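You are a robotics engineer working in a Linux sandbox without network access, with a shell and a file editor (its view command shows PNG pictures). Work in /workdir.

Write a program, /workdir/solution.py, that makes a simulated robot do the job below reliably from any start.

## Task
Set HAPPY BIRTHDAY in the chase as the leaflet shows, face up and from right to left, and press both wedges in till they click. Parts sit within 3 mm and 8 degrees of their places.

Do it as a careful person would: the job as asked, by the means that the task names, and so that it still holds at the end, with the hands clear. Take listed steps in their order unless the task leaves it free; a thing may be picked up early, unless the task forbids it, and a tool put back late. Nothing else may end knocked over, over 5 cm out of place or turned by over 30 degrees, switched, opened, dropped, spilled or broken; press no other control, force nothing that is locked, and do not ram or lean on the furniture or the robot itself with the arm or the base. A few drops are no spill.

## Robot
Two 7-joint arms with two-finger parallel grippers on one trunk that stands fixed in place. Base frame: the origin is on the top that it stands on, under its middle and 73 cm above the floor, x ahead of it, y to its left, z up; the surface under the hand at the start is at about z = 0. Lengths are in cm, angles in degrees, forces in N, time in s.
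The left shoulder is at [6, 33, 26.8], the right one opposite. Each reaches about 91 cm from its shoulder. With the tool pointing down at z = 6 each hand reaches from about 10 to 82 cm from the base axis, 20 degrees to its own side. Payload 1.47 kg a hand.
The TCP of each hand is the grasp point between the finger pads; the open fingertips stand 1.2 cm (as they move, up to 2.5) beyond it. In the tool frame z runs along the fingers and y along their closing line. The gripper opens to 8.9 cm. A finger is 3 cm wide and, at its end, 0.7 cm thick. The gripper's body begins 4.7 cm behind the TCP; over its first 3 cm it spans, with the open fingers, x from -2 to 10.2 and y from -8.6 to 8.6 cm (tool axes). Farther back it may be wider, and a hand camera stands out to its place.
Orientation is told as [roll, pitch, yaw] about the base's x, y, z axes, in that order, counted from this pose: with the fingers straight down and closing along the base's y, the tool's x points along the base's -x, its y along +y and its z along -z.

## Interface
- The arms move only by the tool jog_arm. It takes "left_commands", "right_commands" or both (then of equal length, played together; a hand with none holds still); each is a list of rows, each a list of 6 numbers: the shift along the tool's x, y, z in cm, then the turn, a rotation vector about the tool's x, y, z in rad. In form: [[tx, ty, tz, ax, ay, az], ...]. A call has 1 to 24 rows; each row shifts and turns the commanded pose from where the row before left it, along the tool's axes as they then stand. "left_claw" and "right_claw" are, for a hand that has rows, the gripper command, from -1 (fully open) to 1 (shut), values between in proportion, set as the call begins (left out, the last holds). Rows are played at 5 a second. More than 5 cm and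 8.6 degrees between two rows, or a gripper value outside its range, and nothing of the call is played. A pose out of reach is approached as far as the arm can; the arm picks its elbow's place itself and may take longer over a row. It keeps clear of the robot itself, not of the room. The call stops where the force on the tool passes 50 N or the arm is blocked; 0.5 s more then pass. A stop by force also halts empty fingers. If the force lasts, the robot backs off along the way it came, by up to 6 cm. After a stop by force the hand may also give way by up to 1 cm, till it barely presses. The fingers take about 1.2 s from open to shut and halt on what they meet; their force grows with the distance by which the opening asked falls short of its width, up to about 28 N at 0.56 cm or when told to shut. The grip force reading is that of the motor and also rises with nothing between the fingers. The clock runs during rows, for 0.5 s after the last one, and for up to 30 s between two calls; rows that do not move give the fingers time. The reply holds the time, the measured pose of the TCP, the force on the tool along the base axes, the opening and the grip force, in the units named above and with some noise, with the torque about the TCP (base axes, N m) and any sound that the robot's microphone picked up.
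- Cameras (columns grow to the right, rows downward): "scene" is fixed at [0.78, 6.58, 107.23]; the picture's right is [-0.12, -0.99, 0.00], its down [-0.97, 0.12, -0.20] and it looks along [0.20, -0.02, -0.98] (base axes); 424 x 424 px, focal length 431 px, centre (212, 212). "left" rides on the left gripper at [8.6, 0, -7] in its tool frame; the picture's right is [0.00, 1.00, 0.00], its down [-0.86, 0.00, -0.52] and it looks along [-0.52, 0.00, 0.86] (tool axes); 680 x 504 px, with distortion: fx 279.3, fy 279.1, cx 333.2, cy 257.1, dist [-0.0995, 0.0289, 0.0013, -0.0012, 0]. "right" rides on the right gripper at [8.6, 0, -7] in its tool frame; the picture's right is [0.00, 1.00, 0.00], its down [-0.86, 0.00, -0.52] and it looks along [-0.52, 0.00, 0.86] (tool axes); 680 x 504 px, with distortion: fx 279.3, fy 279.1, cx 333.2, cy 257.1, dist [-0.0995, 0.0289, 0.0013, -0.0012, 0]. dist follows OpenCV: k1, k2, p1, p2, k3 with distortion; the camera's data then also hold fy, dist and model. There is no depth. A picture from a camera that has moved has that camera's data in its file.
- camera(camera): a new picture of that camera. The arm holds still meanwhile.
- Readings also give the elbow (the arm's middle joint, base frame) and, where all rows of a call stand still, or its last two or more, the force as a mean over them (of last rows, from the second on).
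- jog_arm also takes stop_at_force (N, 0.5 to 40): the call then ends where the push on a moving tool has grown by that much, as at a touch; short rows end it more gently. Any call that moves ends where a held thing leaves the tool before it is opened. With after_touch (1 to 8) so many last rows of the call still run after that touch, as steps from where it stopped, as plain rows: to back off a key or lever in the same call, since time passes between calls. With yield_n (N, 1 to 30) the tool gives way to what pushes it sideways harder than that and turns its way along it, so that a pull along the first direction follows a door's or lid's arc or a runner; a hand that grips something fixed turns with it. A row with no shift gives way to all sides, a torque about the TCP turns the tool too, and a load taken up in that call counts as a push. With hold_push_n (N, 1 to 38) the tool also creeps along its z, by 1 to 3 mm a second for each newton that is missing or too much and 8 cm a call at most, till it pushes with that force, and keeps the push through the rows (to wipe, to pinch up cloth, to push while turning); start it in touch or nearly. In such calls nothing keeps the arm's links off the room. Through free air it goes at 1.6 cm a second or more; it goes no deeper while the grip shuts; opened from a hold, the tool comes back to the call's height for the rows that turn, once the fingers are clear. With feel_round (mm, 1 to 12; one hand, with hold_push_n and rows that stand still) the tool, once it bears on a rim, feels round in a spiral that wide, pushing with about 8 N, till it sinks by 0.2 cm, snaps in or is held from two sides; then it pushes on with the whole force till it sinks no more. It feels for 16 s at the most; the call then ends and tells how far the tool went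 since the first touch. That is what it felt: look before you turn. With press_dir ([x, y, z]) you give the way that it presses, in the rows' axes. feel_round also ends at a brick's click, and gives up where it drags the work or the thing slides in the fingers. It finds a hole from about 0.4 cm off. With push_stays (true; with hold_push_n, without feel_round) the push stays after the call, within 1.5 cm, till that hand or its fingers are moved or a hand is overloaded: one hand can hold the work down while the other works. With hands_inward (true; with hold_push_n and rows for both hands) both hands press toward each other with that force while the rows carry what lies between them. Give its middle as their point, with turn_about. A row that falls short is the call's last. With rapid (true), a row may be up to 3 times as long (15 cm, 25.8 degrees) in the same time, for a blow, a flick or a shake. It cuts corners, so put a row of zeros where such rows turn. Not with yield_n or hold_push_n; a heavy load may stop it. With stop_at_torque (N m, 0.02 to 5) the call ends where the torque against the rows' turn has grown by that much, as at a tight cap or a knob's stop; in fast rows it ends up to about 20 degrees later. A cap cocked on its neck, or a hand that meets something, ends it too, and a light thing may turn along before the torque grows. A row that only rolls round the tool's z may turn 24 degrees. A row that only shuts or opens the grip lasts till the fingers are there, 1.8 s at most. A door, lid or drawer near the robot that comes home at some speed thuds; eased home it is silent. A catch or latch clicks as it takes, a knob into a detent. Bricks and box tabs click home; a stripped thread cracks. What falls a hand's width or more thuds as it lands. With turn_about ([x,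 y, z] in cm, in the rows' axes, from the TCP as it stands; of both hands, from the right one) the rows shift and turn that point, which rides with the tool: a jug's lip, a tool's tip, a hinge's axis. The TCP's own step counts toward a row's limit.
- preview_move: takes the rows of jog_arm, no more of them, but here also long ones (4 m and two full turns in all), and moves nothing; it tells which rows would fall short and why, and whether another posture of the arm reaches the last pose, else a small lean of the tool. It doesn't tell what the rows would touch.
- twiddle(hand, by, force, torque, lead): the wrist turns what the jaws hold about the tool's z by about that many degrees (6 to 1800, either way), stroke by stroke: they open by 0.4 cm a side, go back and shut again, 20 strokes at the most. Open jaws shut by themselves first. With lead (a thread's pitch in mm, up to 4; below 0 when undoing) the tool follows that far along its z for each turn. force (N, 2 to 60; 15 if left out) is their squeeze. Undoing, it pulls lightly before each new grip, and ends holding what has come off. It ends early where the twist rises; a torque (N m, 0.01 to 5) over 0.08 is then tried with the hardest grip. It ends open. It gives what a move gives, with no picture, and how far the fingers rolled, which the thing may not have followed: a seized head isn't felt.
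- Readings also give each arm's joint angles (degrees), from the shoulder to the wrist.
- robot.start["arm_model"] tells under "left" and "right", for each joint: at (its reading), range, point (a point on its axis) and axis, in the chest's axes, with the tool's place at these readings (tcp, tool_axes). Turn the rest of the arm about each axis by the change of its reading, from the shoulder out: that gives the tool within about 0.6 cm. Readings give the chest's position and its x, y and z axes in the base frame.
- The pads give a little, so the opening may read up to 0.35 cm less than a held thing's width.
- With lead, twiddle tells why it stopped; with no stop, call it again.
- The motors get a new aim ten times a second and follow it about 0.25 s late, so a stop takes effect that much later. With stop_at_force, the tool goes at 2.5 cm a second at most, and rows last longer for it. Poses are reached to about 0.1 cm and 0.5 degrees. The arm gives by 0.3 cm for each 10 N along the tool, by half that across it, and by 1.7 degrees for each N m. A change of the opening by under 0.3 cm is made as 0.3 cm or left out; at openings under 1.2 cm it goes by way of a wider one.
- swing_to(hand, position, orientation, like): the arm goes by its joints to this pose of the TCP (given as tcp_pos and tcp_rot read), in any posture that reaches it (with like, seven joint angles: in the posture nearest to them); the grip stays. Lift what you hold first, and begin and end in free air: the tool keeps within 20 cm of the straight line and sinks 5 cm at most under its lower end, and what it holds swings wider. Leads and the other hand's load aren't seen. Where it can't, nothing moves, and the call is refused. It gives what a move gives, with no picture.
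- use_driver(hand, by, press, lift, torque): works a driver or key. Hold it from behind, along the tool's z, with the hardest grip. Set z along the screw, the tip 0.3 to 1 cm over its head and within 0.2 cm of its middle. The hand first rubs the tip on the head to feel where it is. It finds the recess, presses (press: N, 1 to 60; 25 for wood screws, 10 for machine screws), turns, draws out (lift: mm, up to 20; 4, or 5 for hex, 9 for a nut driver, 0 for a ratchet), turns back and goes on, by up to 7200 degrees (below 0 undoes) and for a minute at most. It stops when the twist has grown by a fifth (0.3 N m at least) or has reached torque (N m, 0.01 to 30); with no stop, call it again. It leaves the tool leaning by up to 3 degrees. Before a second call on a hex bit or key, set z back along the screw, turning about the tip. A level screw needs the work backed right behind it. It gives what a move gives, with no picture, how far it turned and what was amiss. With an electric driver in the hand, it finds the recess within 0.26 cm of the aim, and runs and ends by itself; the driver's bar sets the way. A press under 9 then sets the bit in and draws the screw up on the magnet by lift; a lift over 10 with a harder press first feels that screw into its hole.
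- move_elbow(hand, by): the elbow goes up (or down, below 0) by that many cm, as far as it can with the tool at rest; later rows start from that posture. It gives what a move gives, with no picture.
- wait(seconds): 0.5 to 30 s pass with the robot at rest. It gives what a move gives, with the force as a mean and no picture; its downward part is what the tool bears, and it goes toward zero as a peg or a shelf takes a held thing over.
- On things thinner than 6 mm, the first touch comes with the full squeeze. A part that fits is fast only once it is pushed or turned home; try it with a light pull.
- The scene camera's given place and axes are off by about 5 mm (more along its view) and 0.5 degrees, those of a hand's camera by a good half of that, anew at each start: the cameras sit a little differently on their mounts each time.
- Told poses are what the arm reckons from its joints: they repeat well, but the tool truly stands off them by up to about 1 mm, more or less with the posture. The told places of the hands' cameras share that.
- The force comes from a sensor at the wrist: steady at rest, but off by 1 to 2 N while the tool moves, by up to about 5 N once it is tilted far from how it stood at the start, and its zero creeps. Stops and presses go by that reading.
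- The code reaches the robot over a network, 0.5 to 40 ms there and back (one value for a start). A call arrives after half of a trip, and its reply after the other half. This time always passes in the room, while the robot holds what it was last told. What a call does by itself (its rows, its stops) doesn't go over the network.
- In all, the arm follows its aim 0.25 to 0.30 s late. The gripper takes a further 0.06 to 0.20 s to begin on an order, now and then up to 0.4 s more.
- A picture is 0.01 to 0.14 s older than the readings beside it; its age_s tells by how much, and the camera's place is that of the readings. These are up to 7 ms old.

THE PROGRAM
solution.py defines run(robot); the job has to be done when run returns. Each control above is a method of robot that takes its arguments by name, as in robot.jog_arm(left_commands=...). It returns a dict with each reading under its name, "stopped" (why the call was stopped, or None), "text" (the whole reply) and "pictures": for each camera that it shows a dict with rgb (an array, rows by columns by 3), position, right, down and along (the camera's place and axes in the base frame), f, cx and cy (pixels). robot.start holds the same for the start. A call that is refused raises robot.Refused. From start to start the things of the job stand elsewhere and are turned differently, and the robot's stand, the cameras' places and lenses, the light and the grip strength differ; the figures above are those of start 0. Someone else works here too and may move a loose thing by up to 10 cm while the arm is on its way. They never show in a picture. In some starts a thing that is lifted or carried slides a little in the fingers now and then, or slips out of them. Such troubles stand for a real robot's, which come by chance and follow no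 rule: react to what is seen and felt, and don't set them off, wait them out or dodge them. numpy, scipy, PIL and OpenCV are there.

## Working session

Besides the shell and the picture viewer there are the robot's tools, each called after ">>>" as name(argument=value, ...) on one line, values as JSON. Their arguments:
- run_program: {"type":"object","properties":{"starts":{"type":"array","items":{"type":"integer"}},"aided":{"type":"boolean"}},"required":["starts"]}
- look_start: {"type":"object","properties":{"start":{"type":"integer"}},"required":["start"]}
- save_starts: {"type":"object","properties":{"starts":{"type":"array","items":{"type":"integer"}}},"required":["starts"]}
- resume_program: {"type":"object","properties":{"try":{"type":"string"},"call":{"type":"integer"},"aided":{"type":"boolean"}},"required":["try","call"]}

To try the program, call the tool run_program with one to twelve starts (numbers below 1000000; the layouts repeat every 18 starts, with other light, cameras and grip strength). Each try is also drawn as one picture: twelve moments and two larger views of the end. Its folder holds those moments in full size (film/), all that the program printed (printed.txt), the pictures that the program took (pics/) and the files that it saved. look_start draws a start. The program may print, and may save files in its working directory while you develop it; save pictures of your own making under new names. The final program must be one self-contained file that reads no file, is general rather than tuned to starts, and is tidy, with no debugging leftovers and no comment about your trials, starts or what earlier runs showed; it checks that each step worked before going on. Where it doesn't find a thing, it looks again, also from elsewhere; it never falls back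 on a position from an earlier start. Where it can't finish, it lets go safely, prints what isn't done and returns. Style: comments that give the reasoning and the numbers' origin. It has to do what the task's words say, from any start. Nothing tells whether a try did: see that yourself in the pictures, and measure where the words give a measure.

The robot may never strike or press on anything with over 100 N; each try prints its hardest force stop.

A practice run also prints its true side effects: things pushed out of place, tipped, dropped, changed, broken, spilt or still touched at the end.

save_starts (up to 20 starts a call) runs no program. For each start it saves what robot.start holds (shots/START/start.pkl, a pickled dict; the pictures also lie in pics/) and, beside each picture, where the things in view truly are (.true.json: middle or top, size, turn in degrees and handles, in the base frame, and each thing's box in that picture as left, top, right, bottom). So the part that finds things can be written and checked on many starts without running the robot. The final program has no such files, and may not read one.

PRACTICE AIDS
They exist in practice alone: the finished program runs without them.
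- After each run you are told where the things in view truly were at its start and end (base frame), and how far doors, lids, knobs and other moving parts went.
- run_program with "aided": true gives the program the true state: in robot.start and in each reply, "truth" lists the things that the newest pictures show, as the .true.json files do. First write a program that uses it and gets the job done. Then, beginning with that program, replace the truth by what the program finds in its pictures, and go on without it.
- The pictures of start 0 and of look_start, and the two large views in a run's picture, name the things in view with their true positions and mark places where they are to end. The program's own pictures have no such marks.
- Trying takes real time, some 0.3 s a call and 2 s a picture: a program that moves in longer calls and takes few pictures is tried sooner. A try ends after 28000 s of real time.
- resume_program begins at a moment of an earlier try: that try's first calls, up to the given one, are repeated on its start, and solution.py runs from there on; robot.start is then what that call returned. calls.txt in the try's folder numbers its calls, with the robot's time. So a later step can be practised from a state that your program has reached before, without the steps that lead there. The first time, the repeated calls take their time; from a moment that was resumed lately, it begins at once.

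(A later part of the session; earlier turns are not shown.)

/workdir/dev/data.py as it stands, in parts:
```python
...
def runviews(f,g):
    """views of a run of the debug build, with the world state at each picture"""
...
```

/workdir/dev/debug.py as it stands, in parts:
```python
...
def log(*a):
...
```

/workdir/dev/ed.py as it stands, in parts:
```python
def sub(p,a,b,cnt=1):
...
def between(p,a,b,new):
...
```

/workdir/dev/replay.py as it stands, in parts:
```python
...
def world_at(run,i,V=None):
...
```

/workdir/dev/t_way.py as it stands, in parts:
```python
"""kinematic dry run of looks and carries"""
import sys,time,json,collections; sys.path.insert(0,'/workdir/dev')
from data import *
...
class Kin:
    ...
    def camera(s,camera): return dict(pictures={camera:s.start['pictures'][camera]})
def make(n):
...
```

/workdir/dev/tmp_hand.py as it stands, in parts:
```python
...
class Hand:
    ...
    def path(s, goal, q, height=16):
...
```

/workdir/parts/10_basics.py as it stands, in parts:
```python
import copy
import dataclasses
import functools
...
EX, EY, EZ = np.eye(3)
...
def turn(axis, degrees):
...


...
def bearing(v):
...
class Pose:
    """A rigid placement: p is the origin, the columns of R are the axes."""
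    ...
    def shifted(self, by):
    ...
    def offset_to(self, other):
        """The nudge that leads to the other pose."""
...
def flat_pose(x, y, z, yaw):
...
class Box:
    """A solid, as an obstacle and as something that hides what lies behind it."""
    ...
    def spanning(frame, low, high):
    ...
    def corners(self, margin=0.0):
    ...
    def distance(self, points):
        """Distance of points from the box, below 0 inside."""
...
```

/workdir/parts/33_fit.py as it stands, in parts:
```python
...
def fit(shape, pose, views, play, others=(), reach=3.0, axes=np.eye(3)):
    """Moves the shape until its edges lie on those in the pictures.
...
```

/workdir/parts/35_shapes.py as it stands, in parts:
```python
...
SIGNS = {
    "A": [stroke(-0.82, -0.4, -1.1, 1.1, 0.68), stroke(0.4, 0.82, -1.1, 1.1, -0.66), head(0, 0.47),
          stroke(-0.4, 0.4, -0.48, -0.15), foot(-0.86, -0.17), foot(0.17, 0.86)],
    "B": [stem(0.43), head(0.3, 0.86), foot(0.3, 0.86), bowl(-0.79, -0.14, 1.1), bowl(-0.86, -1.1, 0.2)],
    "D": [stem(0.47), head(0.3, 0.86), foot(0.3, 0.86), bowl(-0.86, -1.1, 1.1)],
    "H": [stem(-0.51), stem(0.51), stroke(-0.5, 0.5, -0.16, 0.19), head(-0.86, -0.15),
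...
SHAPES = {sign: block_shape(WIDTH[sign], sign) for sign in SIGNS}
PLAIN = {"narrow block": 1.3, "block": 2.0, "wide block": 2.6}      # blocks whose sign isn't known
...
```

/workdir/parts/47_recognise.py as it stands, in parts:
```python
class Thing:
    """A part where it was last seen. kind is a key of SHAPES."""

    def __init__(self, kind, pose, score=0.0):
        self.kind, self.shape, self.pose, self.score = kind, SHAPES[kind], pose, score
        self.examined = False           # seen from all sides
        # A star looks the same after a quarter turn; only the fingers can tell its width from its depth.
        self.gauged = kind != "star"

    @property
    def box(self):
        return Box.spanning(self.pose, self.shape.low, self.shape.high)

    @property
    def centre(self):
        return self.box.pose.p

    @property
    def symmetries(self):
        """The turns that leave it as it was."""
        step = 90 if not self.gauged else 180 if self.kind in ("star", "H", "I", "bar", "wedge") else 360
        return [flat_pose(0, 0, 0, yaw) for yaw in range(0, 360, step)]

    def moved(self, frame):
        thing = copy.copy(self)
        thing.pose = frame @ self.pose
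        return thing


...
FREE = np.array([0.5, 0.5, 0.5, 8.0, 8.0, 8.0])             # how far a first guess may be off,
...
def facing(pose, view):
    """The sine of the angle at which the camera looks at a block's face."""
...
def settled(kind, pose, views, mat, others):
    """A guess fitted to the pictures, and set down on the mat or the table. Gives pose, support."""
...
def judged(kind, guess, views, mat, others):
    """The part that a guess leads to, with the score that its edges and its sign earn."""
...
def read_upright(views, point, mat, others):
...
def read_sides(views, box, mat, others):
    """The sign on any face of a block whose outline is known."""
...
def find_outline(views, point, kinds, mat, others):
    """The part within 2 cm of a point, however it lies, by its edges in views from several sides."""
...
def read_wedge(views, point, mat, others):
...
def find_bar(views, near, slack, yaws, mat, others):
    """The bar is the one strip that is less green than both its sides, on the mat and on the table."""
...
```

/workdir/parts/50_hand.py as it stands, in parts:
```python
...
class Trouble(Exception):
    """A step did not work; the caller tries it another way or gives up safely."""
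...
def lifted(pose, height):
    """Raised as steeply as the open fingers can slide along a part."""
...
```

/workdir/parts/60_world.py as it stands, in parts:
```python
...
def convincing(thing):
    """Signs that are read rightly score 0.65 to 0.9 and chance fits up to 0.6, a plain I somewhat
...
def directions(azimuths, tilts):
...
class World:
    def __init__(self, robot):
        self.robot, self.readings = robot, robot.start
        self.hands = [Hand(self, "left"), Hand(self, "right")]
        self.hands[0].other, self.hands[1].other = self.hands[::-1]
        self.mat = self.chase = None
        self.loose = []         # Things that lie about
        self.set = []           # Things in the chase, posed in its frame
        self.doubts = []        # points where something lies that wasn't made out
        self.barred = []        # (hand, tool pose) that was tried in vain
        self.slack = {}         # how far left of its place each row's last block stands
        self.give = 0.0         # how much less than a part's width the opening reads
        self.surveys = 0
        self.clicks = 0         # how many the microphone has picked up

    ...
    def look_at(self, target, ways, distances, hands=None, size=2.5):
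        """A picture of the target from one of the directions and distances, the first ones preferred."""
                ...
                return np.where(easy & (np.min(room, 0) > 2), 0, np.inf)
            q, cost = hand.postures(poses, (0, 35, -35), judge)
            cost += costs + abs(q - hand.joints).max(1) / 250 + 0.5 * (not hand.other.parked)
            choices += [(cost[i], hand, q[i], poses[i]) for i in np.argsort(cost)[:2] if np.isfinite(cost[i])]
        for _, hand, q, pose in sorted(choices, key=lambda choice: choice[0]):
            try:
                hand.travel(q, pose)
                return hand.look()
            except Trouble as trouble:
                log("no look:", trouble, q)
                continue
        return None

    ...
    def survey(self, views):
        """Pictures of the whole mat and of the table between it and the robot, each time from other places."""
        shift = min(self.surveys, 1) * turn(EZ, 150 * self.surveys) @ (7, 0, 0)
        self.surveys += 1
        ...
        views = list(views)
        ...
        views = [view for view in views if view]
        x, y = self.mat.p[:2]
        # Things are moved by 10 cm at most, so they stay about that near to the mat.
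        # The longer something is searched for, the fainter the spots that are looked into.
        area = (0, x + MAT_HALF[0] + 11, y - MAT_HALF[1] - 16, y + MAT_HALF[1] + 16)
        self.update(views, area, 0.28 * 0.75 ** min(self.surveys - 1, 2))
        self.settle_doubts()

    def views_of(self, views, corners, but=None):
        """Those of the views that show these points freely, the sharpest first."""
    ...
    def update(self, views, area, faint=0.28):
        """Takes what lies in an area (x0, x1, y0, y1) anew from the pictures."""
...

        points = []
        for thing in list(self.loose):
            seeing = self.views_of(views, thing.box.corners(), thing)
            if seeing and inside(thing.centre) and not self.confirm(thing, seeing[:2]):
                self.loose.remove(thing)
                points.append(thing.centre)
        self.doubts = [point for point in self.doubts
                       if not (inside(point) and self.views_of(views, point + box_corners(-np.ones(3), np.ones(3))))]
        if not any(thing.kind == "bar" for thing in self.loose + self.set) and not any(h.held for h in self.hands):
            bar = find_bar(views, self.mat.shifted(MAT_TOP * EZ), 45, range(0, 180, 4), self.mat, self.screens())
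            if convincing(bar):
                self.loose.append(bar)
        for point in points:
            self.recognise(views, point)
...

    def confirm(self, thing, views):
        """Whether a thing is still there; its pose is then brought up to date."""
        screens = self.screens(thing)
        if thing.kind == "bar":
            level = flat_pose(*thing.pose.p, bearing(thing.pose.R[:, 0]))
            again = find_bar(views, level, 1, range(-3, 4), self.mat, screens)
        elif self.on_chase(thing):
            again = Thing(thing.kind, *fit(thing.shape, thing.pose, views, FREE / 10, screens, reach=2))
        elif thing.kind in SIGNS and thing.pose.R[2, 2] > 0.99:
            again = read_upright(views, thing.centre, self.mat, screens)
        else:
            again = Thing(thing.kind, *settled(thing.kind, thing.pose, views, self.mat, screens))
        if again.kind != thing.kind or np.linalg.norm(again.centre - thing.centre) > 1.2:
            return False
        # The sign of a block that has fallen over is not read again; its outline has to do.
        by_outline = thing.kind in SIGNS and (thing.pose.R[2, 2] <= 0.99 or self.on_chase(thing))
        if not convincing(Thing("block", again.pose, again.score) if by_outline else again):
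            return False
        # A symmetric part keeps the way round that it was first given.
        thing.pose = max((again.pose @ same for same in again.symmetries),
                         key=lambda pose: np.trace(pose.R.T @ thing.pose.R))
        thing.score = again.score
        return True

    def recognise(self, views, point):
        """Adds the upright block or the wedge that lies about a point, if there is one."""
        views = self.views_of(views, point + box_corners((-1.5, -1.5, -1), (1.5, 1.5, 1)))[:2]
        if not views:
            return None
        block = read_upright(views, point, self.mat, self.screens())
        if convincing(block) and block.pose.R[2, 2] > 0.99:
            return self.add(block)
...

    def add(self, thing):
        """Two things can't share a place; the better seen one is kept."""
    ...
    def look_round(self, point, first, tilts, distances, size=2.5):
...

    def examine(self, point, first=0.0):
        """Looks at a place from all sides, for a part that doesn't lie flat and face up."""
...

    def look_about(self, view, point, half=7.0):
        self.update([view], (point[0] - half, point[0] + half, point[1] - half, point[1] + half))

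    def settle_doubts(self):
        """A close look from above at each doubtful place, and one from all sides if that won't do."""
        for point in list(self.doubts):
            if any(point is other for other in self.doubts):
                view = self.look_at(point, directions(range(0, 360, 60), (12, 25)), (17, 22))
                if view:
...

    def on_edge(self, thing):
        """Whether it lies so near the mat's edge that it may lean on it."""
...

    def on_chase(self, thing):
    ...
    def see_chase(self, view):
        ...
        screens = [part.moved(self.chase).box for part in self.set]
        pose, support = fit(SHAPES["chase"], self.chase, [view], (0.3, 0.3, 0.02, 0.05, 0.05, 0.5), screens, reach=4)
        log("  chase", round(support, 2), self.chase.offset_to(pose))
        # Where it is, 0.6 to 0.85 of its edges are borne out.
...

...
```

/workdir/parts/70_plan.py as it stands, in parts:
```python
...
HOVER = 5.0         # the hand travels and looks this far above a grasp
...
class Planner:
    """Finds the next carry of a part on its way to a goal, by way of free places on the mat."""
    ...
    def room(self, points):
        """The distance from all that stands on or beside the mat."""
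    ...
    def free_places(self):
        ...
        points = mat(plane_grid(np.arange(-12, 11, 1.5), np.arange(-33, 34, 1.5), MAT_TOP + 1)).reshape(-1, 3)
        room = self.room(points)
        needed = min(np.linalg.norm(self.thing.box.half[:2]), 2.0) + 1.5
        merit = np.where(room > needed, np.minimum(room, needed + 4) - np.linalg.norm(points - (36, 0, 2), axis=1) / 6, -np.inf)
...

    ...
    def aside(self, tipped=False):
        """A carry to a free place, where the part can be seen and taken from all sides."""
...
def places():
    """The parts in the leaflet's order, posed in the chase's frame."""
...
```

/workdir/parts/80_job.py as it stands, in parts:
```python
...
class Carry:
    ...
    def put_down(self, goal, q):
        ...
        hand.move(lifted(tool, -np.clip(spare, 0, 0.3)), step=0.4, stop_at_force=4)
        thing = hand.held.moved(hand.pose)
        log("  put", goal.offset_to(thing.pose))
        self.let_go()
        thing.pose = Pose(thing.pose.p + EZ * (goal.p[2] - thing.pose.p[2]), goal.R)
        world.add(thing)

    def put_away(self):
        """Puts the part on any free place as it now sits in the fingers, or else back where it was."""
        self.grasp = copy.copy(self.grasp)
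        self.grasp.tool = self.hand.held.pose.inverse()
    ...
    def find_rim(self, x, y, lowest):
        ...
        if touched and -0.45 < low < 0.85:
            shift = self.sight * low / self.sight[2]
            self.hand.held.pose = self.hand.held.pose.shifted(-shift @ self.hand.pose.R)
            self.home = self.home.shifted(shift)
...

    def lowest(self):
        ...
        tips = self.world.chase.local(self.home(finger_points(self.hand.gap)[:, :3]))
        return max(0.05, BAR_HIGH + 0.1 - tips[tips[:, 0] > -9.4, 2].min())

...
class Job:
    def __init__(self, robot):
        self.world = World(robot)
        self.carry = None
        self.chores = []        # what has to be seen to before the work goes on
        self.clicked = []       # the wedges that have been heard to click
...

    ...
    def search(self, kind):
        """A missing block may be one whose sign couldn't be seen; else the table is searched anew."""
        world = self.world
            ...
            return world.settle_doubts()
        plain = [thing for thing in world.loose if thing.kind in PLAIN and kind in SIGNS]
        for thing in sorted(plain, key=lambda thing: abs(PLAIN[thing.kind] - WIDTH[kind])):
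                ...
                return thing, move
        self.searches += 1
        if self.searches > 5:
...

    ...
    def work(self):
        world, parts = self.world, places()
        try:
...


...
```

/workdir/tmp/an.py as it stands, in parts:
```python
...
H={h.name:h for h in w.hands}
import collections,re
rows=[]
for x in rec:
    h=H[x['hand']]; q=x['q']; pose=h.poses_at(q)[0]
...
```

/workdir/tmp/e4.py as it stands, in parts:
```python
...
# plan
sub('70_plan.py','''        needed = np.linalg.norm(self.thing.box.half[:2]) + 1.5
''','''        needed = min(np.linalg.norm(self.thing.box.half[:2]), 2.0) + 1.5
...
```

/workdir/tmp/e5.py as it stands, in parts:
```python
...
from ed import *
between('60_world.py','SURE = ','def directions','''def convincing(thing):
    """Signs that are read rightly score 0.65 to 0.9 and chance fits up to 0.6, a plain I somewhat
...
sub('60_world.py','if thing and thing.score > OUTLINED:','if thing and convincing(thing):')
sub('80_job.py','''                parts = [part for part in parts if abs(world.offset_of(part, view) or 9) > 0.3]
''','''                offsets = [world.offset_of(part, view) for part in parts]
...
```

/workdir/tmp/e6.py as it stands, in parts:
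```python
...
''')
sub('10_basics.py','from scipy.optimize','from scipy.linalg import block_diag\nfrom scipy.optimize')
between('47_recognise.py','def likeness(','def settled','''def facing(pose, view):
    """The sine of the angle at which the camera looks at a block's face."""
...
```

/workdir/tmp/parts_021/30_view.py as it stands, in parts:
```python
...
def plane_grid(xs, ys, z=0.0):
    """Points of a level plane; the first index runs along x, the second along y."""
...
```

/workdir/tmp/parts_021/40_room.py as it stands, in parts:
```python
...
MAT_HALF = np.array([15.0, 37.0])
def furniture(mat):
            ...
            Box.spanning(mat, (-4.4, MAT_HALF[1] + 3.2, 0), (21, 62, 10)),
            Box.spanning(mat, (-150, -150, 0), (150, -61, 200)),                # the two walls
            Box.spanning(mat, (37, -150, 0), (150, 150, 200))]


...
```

```bash
cd /workdir; cat > tmp/e7.py <<'E'
import sys; sys.path.insert(0,'/workdir/dev')
from ed import *
sub('40_room.py','''            Box.spanning(mat, (-150, -150, 0), (150, -61, 200)),                # the two walls
            Box.spanning(mat, (37, -150, 0), (150, 150, 200))]''','''            Box.spanning(mat, (-150, -150, 0), (150, -61, 200)),                # the wall on the right
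            Box.spanning(mat, (27, -150, 0), (150, 150, 200))]                  # the window and its sill''')
sub('60_world.py','''        # Things are moved by 10 cm at most, so they stay about that near to the mat.
        # The longer something is searched for, the fainter the spots that are looked into.
        area = (0, x + MAT_HALF[0] + 11, y - MAT_HALF[1] - 16, y + MAT_HALF[1] + 16)
        self.update(views, area, 0.28 * 0.75 ** min(self.surveys - 1, 2))
''','''        # Things are moved by 10 cm at most, so they stay about that near to the mat. The longer
        # one is searched for, the further back and the fainter the spots that are looked into.
        zeal = min(self.surveys - 1, 2)
        area = (0, x + MAT_HALF[0] + 3 + 3 * zeal, y - MAT_HALF[1] - 16, y + MAT_HALF[1] + 16)
        self.update(views, area, 0.28 * 0.75 ** zeal)
''')
between('60_world.py','    def confirm(','    def recognise','''    def confirm(self, thing, views):
        """Whether a thing is still there and is what it was taken for. Brings its pose up to date."""
        screens = self.screens(thing)
        if thing.kind == "bar":
            level = flat_pose(*thing.pose.p, bearing(thing.pose.R[:, 0]))
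            again = find_bar(views, level, 1, range(-3, 4), self.mat, screens)
            pose, there = again.pose, convincing(again)
        else:
            pose, support = (fit(thing.shape, thing.pose, views, FREE / 10, screens, reach=2) if self.on_chase(thing)
                             else settled(thing.kind, thing.pose, views, self.mat, screens))
            # Where nothing lies, the mat's lines and the wood's grain bear out 0.3 of the edges at most.
            there = support > 0.36
        if (thing.kind in PLAIN or thing.upright) and not self.on_chase(thing):
            read = read_upright(views, thing.centre, self.mat, screens)
            own = judged(thing.kind, thing.pose, views, self.mat, screens).score if thing.upright else 0.7
            if convincing(read) and read.upright and read.kind == thing.kind:
                pose, there, thing.score = read.pose, True, max(thing.score, read.score)
            elif convincing(read) and read.upright and read.score > own and thing.box.distance(read.centre) < 0:
                there = False
            elif thing.upright and facing(pose, views[0]) > 0.7 and own < 0.55:
                there = False                                   # its sign would show from here
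        if not there or np.linalg.norm(pose.p - thing.pose.p) > 1.2:
            return False
        # A symmetric part keeps the way round that it was first given.
        thing.pose = max((pose @ same for same in Thing(thing.kind, pose).symmetries),
                         key=lambda pose: np.trace(pose.R.T @ thing.pose.R))
        return True

''')
sub('60_world.py','if convincing(block) and block.pose.R[2, 2] > 0.99:','if convincing(block) and block.upright:')
sub('47_recognise.py','''    @property
    def symmetries''','''    @property
    def upright(self):
        """Whether it is a block that lies flat with its sign up."""
        return self.kind in SIGNS and self.pose.R[2, 2] > 0.99

    @property
    def symmetries''')
between('60_world.py','    def examine(','    def look_about','''    def look_closely(self, point):
        return self.look_at(point, directions(range(0, 360, 60), (12, 25)), (17, 22))

    def examine(self, point, first=0.0):
        """Looks at a place from all sides, for a part that doesn't lie flat and face up."""
        views = self.look_round(point, first, (55, 42, 28), (17, 22))
        views = [*filter(None, [self.look_closely(point)]), *views]
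        former = [thing for thing in self.loose if np.linalg.norm((thing.centre - point)[:2]) < 1.2]
        self.loose = [thing for thing in self.loose if thing not in former]
        self.doubts = [other for other in self.doubts if np.linalg.norm(other - point) > 1.2]
        if not views:
            return
        screens = self.screens()
        wedge = read_wedge(views, point, self.mat, screens)
        plain = find_outline(views, point, list(PLAIN), self.mat, screens)
        blocks = [read_sides(views, plain.box, self.mat, screens), read_upright(views, point, self.mat, screens)]
        blocks += [judged(thing.kind, thing.pose, views, self.mat, screens) for thing in former if thing.kind in SIGNS]
        block = max(blocks, key=lambda thing: thing.score)
        log("examined", point, len(views), [(t.kind, round(float(t.score), 2)) for t in (*blocks, wedge, plain)])
        thing = next(filter(convincing, (block, wedge, plain)), None)
        if thing:
            thing.examined = True
            self.add(thing)

''')
between('60_world.py','        for point in list(self.doubts):\n            if any(point is other for other in self.doubts):\n                view','    def on_edge','''        for thing in list(self.loose):
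            # From afar, the side of a block that has fallen over can pass for a faint sign.
            if thing in self.loose and thing.upright and thing.score < 0.7 and (view := self.look_closely(thing.centre)):
                self.look_about(view, thing.centre, 4.0)
        for point in list(self.doubts):
            if any(point is other for other in self.doubts) and (view := self.look_closely(point)):
                self.look_about(view, point, 4.0)
        for point in list(self.doubts):
            if any(point is other for other in self.doubts):
                self.examine(point)

''')
sub('60_world.py','''        pose, support = fit(SHAPES["chase"], self.chase, [view], (0.3, 0.3, 0.02, 0.05, 0.05, 0.5), screens, reach=4)
''','''        # The two arms' reckonings differ by up to 0.3 cm, which is more than one fit can bridge.
        starts = [self.chase @ Pose(shift) for shift in plane_grid(*[np.array([-0.3, 0, 0.3])] * 2).reshape(-1, 3)]
        pose, support = max((fit(SHAPES["chase"], start, [view], (0.3, 0.3, 0.02, 0.05, 0.05, 0.5), screens, reach=4)
                             for start in starts), key=lambda one: one[1])
''')
sub('60_world.py','''        self.barred = []''','''        self.taken = []         # points where something was in the way of putting a part down
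        self.barred = []''')
sub('70_plan.py','''        room = self.room(points)
''','''        room = np.min([self.room(points), *(np.linalg.norm(points - point, axis=1) - 2 for point in self.world.taken)], 0)
''')
sub('80_job.py','''        thing = hand.held.moved(hand.pose)
        log("  put", goal.offset_to(thing.pose))
''','''        thing = hand.held.moved(hand.pose)
        log("  put", goal.offset_to(thing.pose))
        # The thinnest part is 1.3 cm thick, and none slides that far in the fingers unseen.
        if thing.centre[2] > goal(thing.shape.corners)[:, 2].mean() + 1.0:
            world.taken.append(thing.centre * (1, 1, 0) + 2 * EZ)
            world.doubts.append(world.taken[-1])
            hand.move(lifted(tool, HOVER + 1))
            raise Trouble("something lies where the part was to go")
''')
sub('80_job.py','''            shift = self.sight * low / self.sight[2]
''','''            # Most of the doubt lies along the line of sight, unless that is nearly level.
            way = self.sight * self.sight[2] + 0.2 * EZ
            shift = way * low / way[2]
''')
sub('80_job.py','tips[tips[:, 0] > -9.4, 2].min())','tips[tips[:, 0] > -9.4, 2].min(initial=9))')
between('80_job.py','        plain = [thing for thing in world.loose if thing.kind in PLAIN','        self.searches += 1','''        have = collections.Counter(thing.kind for thing in world.loose + world.set)
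        surplus = have - collections.Counter(place.kind for place in self.parts)
        suspects = sorted((thing for thing in world.loose if thing.kind in surplus), key=lambda thing: thing.score)
        for thing in suspects:
            if not thing.examined:
                return world.examine(thing.centre)
        for thing in suspects:
            if thing.kind in PLAIN and kind in SIGNS:
                # If no sign shows from any side, it lies on it.
                move = Planner(world, thing).aside(tipped=True) or Planner(world, thing).aside()
                if move:
                    thing.examined = False
                    return thing, move
''')
sub('80_job.py','"""A missing block may be one whose sign couldn\'t be seen; else the table is searched anew."""','"""A missing block may be one whose sign was misread or hidden; else the table is searched anew."""')
sub('10_basics.py','import copy\n','import collections\nimport copy\n')
sub('80_job.py','''        self.carry = None
''','''        self.parts = places()
        self.carry = None
''')
sub('80_job.py','world, parts = self.world, places()','world, parts = self.world, self.parts')
sub('80_job.py','''            except Trouble as trouble:
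                print(f"Trying again: {trouble}")
                log("TROUBLE", trouble)
''','''            except Missing:
                raise
            except Exception as trouble:
                # The remedy is always the same: put down what is held, and plan anew.
                print(f"Trying again: {trouble}")
                log("TROUBLE", trouble if isinstance(trouble, Trouble) else traceback.format_exc())
''')
E
python3 tmp/e7.py; cat > dev/t_conf.py <<'E'
"""confirm on things that are there (unmoved, per the end of the first survey + truth) and on empty places"""
import sys; sys.path.insert(0,'/workdir/dev')
from replay import *
import t_way,collections
np.set_printoptions(precision=2)
rng=np.random.default_rng(0)
for run in sys.argv[1:]:
    V=runviews(run,G); T=t_way.make(int(run.split('start')[1])%18)[1].loose; pos=[];neg=[];sc=[]
    for i,v in enumerate(V[:125]):
        if v.held or not v.loose or i<16: continue
        w,_=world_at(run,i,V)
        for t in list(w.loose):
            if t.kind=='bar' or np.linalg.norm(t.centre-v.camera.p)>24 or not w.views_of([v],t.box.corners(),t): continue
            if not any(u.kind==t.kind and np.linalg.norm(u.centre-t.centre)<.5 for u in T): continue
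            c=copy.copy(t); w.loose=[c if u is t else u for u in v.loose]
            ok=w.confirm(c,[v]); pos.append(ok)
            if not ok: print('   lost',i,t.kind,t.centre,round(settled(t.kind,t.pose,[v],w.mat,w.screens(c))[1],2),round(facing(t.pose,v),2),round(np.linalg.norm(t.centre-v.camera.p)),round(judged(t.kind,t.pose,[v],w.mat,w.screens(c)).score,2))
            g=copy.copy(t); g.pose=t.pose.shifted(turn(EZ,rng.uniform(0,360))@(5,0,0)); w.loose=list(v.loose)
            if min(b.distance(g.centre) for b in w.screens())>2 and w.views_of([v],g.box.corners()):
                neg.append(settled(g.kind,g.pose,[v],w.mat,w.screens())[1])
    print(run,'kept',sum(pos),'of',len(pos),'empty',len(neg),np.sort(neg)[-4:],flush=True)
E
(python3 dev/t_conf.py 025_start19 025_start22 025_start23 > tmp/o1 2>&1 & python3 dev/t_conf.py 025_start24 025_start25 025_start26 > tmp/o2 2>&1; wait); cut -c1-120 tmp/o1 tmp/o2 | tail -40
```

```text
   lost 29 H [ 45.4  -44.9    1.97] 0.16 0.52 17 0.09
   lost 30 H [ 45.4  -44.9    1.97] 0.2 0.53 17 0.08
   lost 31 H [ 45.4  -44.9    1.97] 0.24 0.53 17 0.24
   lost 32 H [ 45.4  -44.9    1.97] 0.13 0.87 17 0.03
025_start19 kept 59 of 63 empty 45 [0.27 0.28 0.34 0.35]
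025_start24 kept 73 of 73 empty 44 [0.19 0.2  0.2  0.21]
   lost 17 B [34.3  16.35  1.97] 0.68 0.82 20 0.2
   lost 23 P [ 36.   -42.39   1.98] 0.61 0.76 24 0.18
   lost 54 B [34.24 16.37  1.97] 0.29 0.53 17 0.09
   lost 55 B [34.24 16.37  1.97] 0.1 0.71 17 0.04
   lost 56 B [34.24 16.37  1.97] 0.15 0.52 17 0.11
   lost 57 B [34.24 16.37  1.97] 0.16 0.53 17 0.08
025_start25 kept 57 of 63 empty 43 [0.24 0.26 0.27 0.3 ]
025_start26 kept 52 of 52 empty 35 [0.19 0.2  0.22 0.23]
```

```bash
cd /workdir && wc -l parts/*.py && tail -20 tmp/o1; ls; ls runs 2>/dev/null | tail -30
```

```text
   120 parts/10_basics.py
    54 parts/20_chain.py
    81 parts/30_view.py
   107 parts/33_fit.py
   116 parts/35_shapes.py
    70 parts/40_room.py
   119 parts/45_find.py
    36 parts/46_spots.py
   253 parts/47_recognise.py
    65 parts/48_astray.py
   320 parts/50_hand.py
   363 parts/60_world.py
   229 parts/70_plan.py
   436 parts/80_job.py
  2369 total
   lost 29 H [ 45.4  -44.9    1.97] 0.16 0.52 17 0.09
   lost 30 H [ 45.4  -44.9    1.97] 0.2 0.53 17 0.08
   lost 31 H [ 45.4  -44.9    1.97] 0.24 0.53 17 0.24
   lost 32 H [ 45.4  -44.9    1.97] 0.13 0.87 17 0.03
025_start19 kept 59 of 63 empty 45 [0.27 0.28 0.34 0.35]
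dev
parts
pics
runs
shots
solution.py
start0
tmp
009_start8
009_start9
010_start0
011_start0
012_start0
012_start1
012_start16
013_start1
014_start1
015_start16
016_start16
017_start0
017_start16
018_start0
019_start16
019_start3
020_start3
021_start0
021_start13
021_start2
021_start6
022_start0
023_start13
024_start13
025_start19
025_start22
025_start23
025_start24
025_start25
025_start26
```

```bash
cd /workdir && cat parts/10_basics.py parts/20_chain.py parts/30_view.py parts/33_fit.py
```

```text
import collections
import copy
import dataclasses
import functools
import itertools

import cv2
import numpy as np
from scipy import ndimage
from scipy.linalg import block_diag
from scipy.optimize import least_squares
from scipy.sparse.csgraph import dijkstra
from scipy.spatial.transform import Rotation

EX, EY, EZ = np.eye(3)
DOWN = np.diag([-1.0, 1.0, -1.0])       # the tool's axes at roll = pitch = yaw = 0


def unit(v):
    v = np.asarray(v, float)
    return v / np.linalg.norm(v, axis=-1, keepdims=True)


def turn(axis, degrees):
    return Rotation.from_rotvec(np.radians(degrees) * unit(axis)).as_matrix()


def rotvec(R):
    """Rotation vector in degrees."""
    return Rotation.from_matrix(R).as_rotvec(degrees=True)


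def spin(vector):
    """Matrix of a rotation vector in degrees."""
    return Rotation.from_rotvec(vector, degrees=True).as_matrix()


def wrap(degrees):
    return (degrees + 180.0) % 360.0 - 180.0


def bearing(v):
    return np.degrees(np.arctan2(v[..., 1], v[..., 0]))


def swing(a, b):
    """Rotation vector (degrees) of the shortest turn that takes direction a to b."""
    c = np.cross(a, b)
    s = np.linalg.norm(c)
    return c * np.degrees(np.arctan2(s, a @ b)) / max(s, 1e-9)


class Pose:
    """A rigid placement: p is the origin, the columns of R are the axes."""

    def __init__(self, p=(0, 0, 0), R=np.eye(3)):
        self.p, self.R = np.array(p, float), np.array(R, float)

    def __matmul__(self, other):
        return Pose(self(other.p), self.R @ other.R)

    def __call__(self, points):
        return np.asarray(points, float) @ self.R.T + self.p

    def local(self, points):
        return (np.asarray(points, float) - self.p) @ self.R

    def inverse(self):
        return Pose(-self.p @ self.R, self.R.T)

    def shifted(self, by):
        return Pose(self.p + by, self.R)

    def nudged(self, d):
        """Shifted by d[:3] (cm) and turned by d[3:] (degrees), both in its own axes."""
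        return Pose(self(d[:3]), self.R @ spin(d[3:]))

    def offset_to(self, other):
        """The nudge that leads to the other pose."""
        return np.r_[self.local(other.p), rotvec(self.R.T @ other.R)]


def flat_pose(x, y, z, yaw):
    return Pose((x, y, z), turn(EZ, yaw))


def tool_axes(yaw, lean=0.0):
    """Fingers down, then leant about their closing line; a lean above 0 raises the camera."""
    return turn(EZ, yaw) @ turn(EY, lean) @ DOWN


def box_corners(low, high):
    return np.array(list(itertools.product(*zip(low, high))), float)


class Box:
    """A solid, as an obstacle and as something that hides what lies behind it."""

    def __init__(self, pose, half):
        self.pose, self.half = pose, np.array(half, float)

    @staticmethod
    def spanning(frame, low, high):
        low, high = np.array(low, float), np.array(high, float)
        return Box(frame @ Pose((low + high) / 2), (high - low) / 2)

    def corners(self, margin=0.0):
        return self.pose(box_corners(-self.half - margin, self.half + margin))

    def distance(self, points):
        """Distance of points from the box, below 0 inside."""
        d = abs(self.pose.local(points)) - self.half
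        return np.linalg.norm(np.maximum(d, 0), axis=-1) + np.minimum(d.max(-1), 0)

    def hides(self, points, eye):
        """Whether the line of sight to each point passes through it; its own skin is seen."""
        a, half = self.pose.local(points), self.half - 0.02
        way = self.pose.local(eye) - a + 1e-9
        enter, leave = np.sort([(-half - a) / way, (half - a) / way], axis=0)
        return np.maximum(enter.max(-1), 0) < np.minimum(leave.min(-1), 1)


# ---------------------------------------------------------------- the arm's joints

class Chain:
    """Forward and inverse kinematics from robot.start["arm_model"], for many poses at once."""

    def __init__(self, model, chest):
        self.at = np.array(model["at"], float)
        self.limits = np.array(model["range"], float)
        self.points = chest(model["point"])
        self.axes = unit(np.array(model["axis"]) @ chest.R.T)
        self.tool = chest @ Pose(model["tcp"], np.array(model["tool_axes"]).T)
        self.shoulder = self.points[0]

    def forward(self, q):
        """Points on the seven axes, the axes, the TCP and the tool's axes for rows of angles."""
        n = len(q)
        R, t = np.tile(np.eye(3), (n, 1, 1)), np.zeros((n, 3))
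        points, axes = np.empty((n, 7, 3)), np.empty((n, 7, 3))
        for i, (point, axis) in enumerate(zip(self.points, self.axes)):
            points[:, i], axes[:, i] = R @ point + t, R @ axis
            R = R @ spin((q[:, i] - self.at[i])[:, None] * axis)
            t = points[:, i] - R @ point
        return points, axes, R @ self.tool.p + t, R @ self.tool.R

    def inverse(self, poses, swivel=0.0, seed=None):
        """Angles that reach the poses with the third joint held at swivel (0: elbow on top).

        Also gives each solution's distance from the joints' limits in degrees, below 0 where
        the pose is out of reach.
        """
        p, R = np.array([a.p for a in poses]), np.array([a.R for a in poses])
        if seed is None:
            # An elbow-up posture that faces the wrist, which lies 25 cm behind the TCP.
            q = np.tile([0.0, 10.0, 0.0, 120.0, 0.0, 50.0, 0.0], (len(p), 1))
            q[:, 0] = bearing(p - 25 * R[:, :, 2] - self.shoulder) * self.axes[0, 2] - swivel
            q[:, 2] = swivel
            _, axes, _, have = self.forward(q)
            q[:, 6] = (bearing(R[:, :, 1]) - bearing(have[:, :, 1])) * np.sign(axes[:, 6, 2])
        else:
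            q = np.array(seed, float)
        free = [0, 1, 3, 4, 5, 6]
        for _ in range(25):
            points, axes, tcp, have = self.forward(q)
            # 20 cm for a radian weighs turns and shifts about alike.
            miss = np.c_[p - tcp, 20 * np.radians(rotvec(R @ have.transpose(0, 2, 1)))]
            J = np.concatenate([np.cross(axes, tcp[:, None] - points), 20 * axes], 2)[:, free]
            step = np.degrees(np.linalg.solve(J @ J.transpose(0, 2, 1) + np.eye(6),
                                              J @ miss[:, :, None])[:, :, 0])
            q[:, free] += step / np.maximum(1, abs(step).max(1, keepdims=True) / 20)
        q = wrap(q)
        margin = np.minimum(q - self.limits[:, 0], self.limits[:, 1] - q).min(1)
        return q, np.where(np.linalg.norm(miss, axis=1) < 0.1, margin, -90.0)


# ---------------------------------------------------------------- pictures

# The hand camera in the tool frame, from the robot's description: right, down, along.
CAMERA = Pose((8.6, 0, -7), turn(EY, -31.1) @ turn(EZ, 90))


def fingertip(gap):
    """How far the fingertips stand beyond the TCP (measured by touching the mat)."""
    return np.interp(gap, (0, 2.7, 4.4, 6.7, 8.9), (2.45, 2.53, 2.39, 1.97, 1.23))


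class View:
    """A picture of a hand camera. mount is that camera's offset from its told place."""

    def __init__(self, picture, gap, mount, gain=1.0):
        axes = Rotation.from_matrix(np.array([picture[k] for k in ("right", "down", "along")]).T)
        self.told = Pose(picture["position"], axes.as_matrix())
        self.tool = self.told @ CAMERA.inverse()
        self.mount, self.gap = mount, gap
        self.focal = np.array([picture["f"], picture.get("fy", picture["f"])], float)
        self.centre = np.array([picture["cx"], picture["cy"]], float)
        self.dist = np.array(picture.get("dist", np.zeros(5)), float)
        self.rgb = np.asarray(picture["rgb"] * gain, np.float32)
        # 1 where the picture shows the room, 0 where it shows the hand itself.
        self.open = np.pad(np.ones(np.subtract(self.rgb.shape[:2], 8), np.float32), 4)
        self._cover_gripper()

    @property
    def camera(self):
        return self.told.nudged(self.mount)

    def project(self, points, camera=None):
        """Pixels of points in the base frame; far off the picture for those behind the lens."""
        c = (camera or self.camera).local(points)
        xy = np.clip(c[..., :2] / np.maximum(c[..., 2:], 1e-3), -3, 3)
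        x, y = xy[..., 0], xy[..., 1]
        k1, k2, p1, p2, k3 = self.dist
        r2 = x * x + y * y
        radial = 1 + r2 * (k1 + r2 * (k2 + r2 * k3))
        bent = np.stack([x * radial + 2 * p1 * x * y + p2 * (r2 + 2 * x * x),
                         y * radial + 2 * p2 * x * y + p1 * (r2 + 2 * y * y)], -1)
        return self.centre + self.focal * bent

    def paint(self, image, corners, value):
        """Fills the outline of a convex solid."""
        cv2.fillConvexPoly(image, cv2.convexHull(self.project(corners).astype(np.int32)), value)

    def _cover_gripper(self):
        half, tip = self.gap / 2, fingertip(self.gap)
        solids = [box_corners((-2.3, -5.2, -6.0), (2.3, 5.2, -4.55))]
        for side in (np.array([1, 1, 1]), np.array([1, -1, 1])):
            knuckle = box_corners((-1.3, half + 0.1, tip - 5.0), (1.3, half + 1.7, tip - 3.6))
            solids += [side * box_corners((-1.62, half - 0.08, tip - 4), (1.62, half + 0.8, tip + 0.08)),
                       side * box_corners((-1.1, half, tip - 4), (1.1, half + 1.45, tip - 0.7)),
                       side * np.r_[knuckle, box_corners((-1.3, 1.6, -5), (1.3, half + 4, -4.5))]]
        for solid in solids:
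            self.paint(self.open, self.tool(solid), 0)

    @staticmethod
    def read(image, pixels):
        """The image between its pixels, 0 outside of it."""
        flat = np.asarray(pixels, np.float32).reshape(-1, 2)
        # cv2.remap wants a map whose sides are under 32767.
        grid = np.r_[flat, np.zeros((-len(flat) % 512 + 512, 2), np.float32)].reshape(-1, 512, 2)
        values = cv2.remap(image, grid, None, cv2.INTER_LINEAR).reshape(-1, *image.shape[2:])
        return values[:len(flat)].reshape(pixels.shape[:-1] + image.shape[2:])

    def shows(self, points):
        return self.read(self.open, self.project(points)) > 0.99

    def sample(self, points):
        """The colours at which points are seen, and whether they are in the open picture."""
        pixels = self.project(points)
        return self.read(self.rgb, pixels), self.read(self.open, pixels) > 0.99


def plane_grid(xs, ys, z=0.0):
    """Points of a level plane; the first index runs along x, the second along y."""
    return np.stack(np.broadcast_arrays(xs[:, None], ys[None, :], z), -1).astype(float)


# ---------------------------------------------------------------- fitting shapes to pictures

class Shape:
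    """A thing's edges as a row of points, and the boxes (low and high corner) that fill it.

    An edge is (start, end) or (start, end, side): the latter shows only from that side.
    """

    def __init__(self, edges, solids, spacing=0.2):
        rows = []
        for a, b, *side in edges:
            a, b = np.array(a, float), np.array(b, float)
            n = max(1, round(np.linalg.norm(b - a) / spacing))
            rows += [(a + (b - a) * (k + 0.5) / n, unit(b - a), side[0] if side else np.zeros(3))
                     for k in range(n)]
        self.points, self.tangents, self.sides = np.array(rows).transpose(1, 0, 2)
        self.solids = np.array(solids, float)
        self.low, self.high = self.solids[:, 0].min(0), self.solids[:, 1].max(0)
        self.corners = box_corners(self.low, self.high)

    def boxes(self, pose):
        return [Box.spanning(pose, low, high) for low, high in self.solids]

    def visible(self, pose, view, others=()):
        points, eye = pose(self.points), view.camera.p
        seen = view.shows(points) & (((pose.local(eye) - self.points) * self.sides).sum(1) >= 0)
        for box in (*self.boxes(pose), *others):
            seen[seen] = ~box.hides(points[seen], eye)
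        return seen


def loop(corners):
    return list(zip(corners, np.roll(corners, -1, 0)))


def rectangle(x0, x1, y0, y1, z):
    return np.array([(x0, y0, z), (x1, y0, z), (x1, y1, z), (x0, y1, z)], float)


def prism(outline, along):
    """The edges of an outline drawn out along a vector."""
    outline = np.array(outline, float)
    return loop(outline) + loop(outline + along) + list(zip(outline, outline + along))


def find_edges(view, points, tangents, reach):
    """Looks across each edge point, reach pixels either way, for the nearest clear edge.

    Gives its offset in pixels, its clearness (0 to 1), and the pixels that the point moves
    across its edge for each cm along x, y and z.
    """
    pixels = view.project(points)
    moves = np.stack([view.project(points + 0.01 * axis) - pixels for axis in np.eye(3)], 1) / 0.01
    along = unit((tangents[:, :, None] * moves).sum(1) + 1e-9)
    across = along[:, ::-1] * (1, -1)
    steps = np.arange(-reach - 1.5, reach + 1.6, 0.5)
    line = pixels[:, None] + steps[:, None] * across[:, None]
    profile = sum(view.read(view.rgb, line + k * along[:, None]) for k in (-1, 0, 1)) / 3
    contrast = np.linalg.norm(profile[:, 4:] - profile[:, :-4], axis=2)
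    contrast /= profile.mean((1, 2))[:, None] + 20
    before, here, after = contrast[:, :-2], contrast[:, 1:-1], contrast[:, 2:]
    steps = steps[3:-3]
    # Only a peak is an edge; the root keeps a faint edge nearby from losing to a strong one.
    merit = ((here >= before) & (here >= after)) * np.sqrt(here) * np.exp(-0.5 * (steps / reach) ** 2)
    best = np.arange(len(points)), merit.argmax(1)
    bend = np.minimum(before[best] - 2 * here[best] + after[best], -1e-6)
    offset = steps[best[1]] + np.clip(0.25 * (before[best] - after[best]) / bend, -0.5, 0.5)
    # The grain alone makes contrasts of up to about 0.04.
    clearness = np.clip((here[best] - 0.04) / 0.12, 0, 1) * (merit[best] > 0)
    return offset, clearness, (moves * across[:, None]).sum(2)


def fit(shape, pose, views, play, others=(), reach=3.0, axes=np.eye(3)):
    """Moves the shape until its edges lie on those in the pictures.

    play is how far the given pose may be off: along the axes in cm, and about them in degrees.
    Gives the pose and the share of the visible edges that the pictures bear out.
    """
    first, support, both = pose, 0.0, np.kron(np.eye(2), axes)
    # The arm's reckoning is off by up to 0.1 cm, so each of several pictures may shift a little.
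    aside = np.zeros((len(views), 2))
    stiffness = block_diag(both / np.square(play) @ both.T, np.eye(aside.size) / (0.1 if len(views) > 1 else 1e-3) ** 2)
    reaches = [reach * 0.7 ** k for k in range(9) if reach * 0.7 ** k > 1.5] + [1.5, 1.5, 1.5]
    for reach in reaches:
        found = []
        for view, shift, own in zip(views, aside, np.eye(len(views))):
            seen, across = shape.visible(pose, view, others), view.camera.R[:, :2]
            if seen.sum() >= 12:
                points = pose(shape.points[seen])
                offset, clearness, moves = find_edges(view, points + across @ shift, shape.tangents[seen] @ pose.R.T, reach)
                found.append(np.c_[offset, clearness, moves, np.radians(np.cross(points - pose.p, moves)),
                                   np.kron(own, moves @ across)])
        if not found:
            return first, 0.0
        found = np.concatenate(found)
        offset, clearness, J = found[:, 0], found[:, 1], found[:, 2:]
        gone = np.r_[pose.p - first.p, rotvec(pose.R @ first.R.T), aside.ravel()]
        d = np.zeros(len(gone))
        for _ in range(4):
            weight = clearness / (1 + ((offset - J @ d) / (0.4 * reach)) ** 2)
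            weighted = J.T * weight / (0.6 * reach) ** 2
            d = np.linalg.solve(weighted @ J + stiffness, weighted @ offset - stiffness @ gone)
        pose, support = Pose(pose.p + d[:3], spin(d[3:6]) @ pose.R), weight.mean()
        aside += d[6:].reshape(-1, 2)
    return pose, support
```

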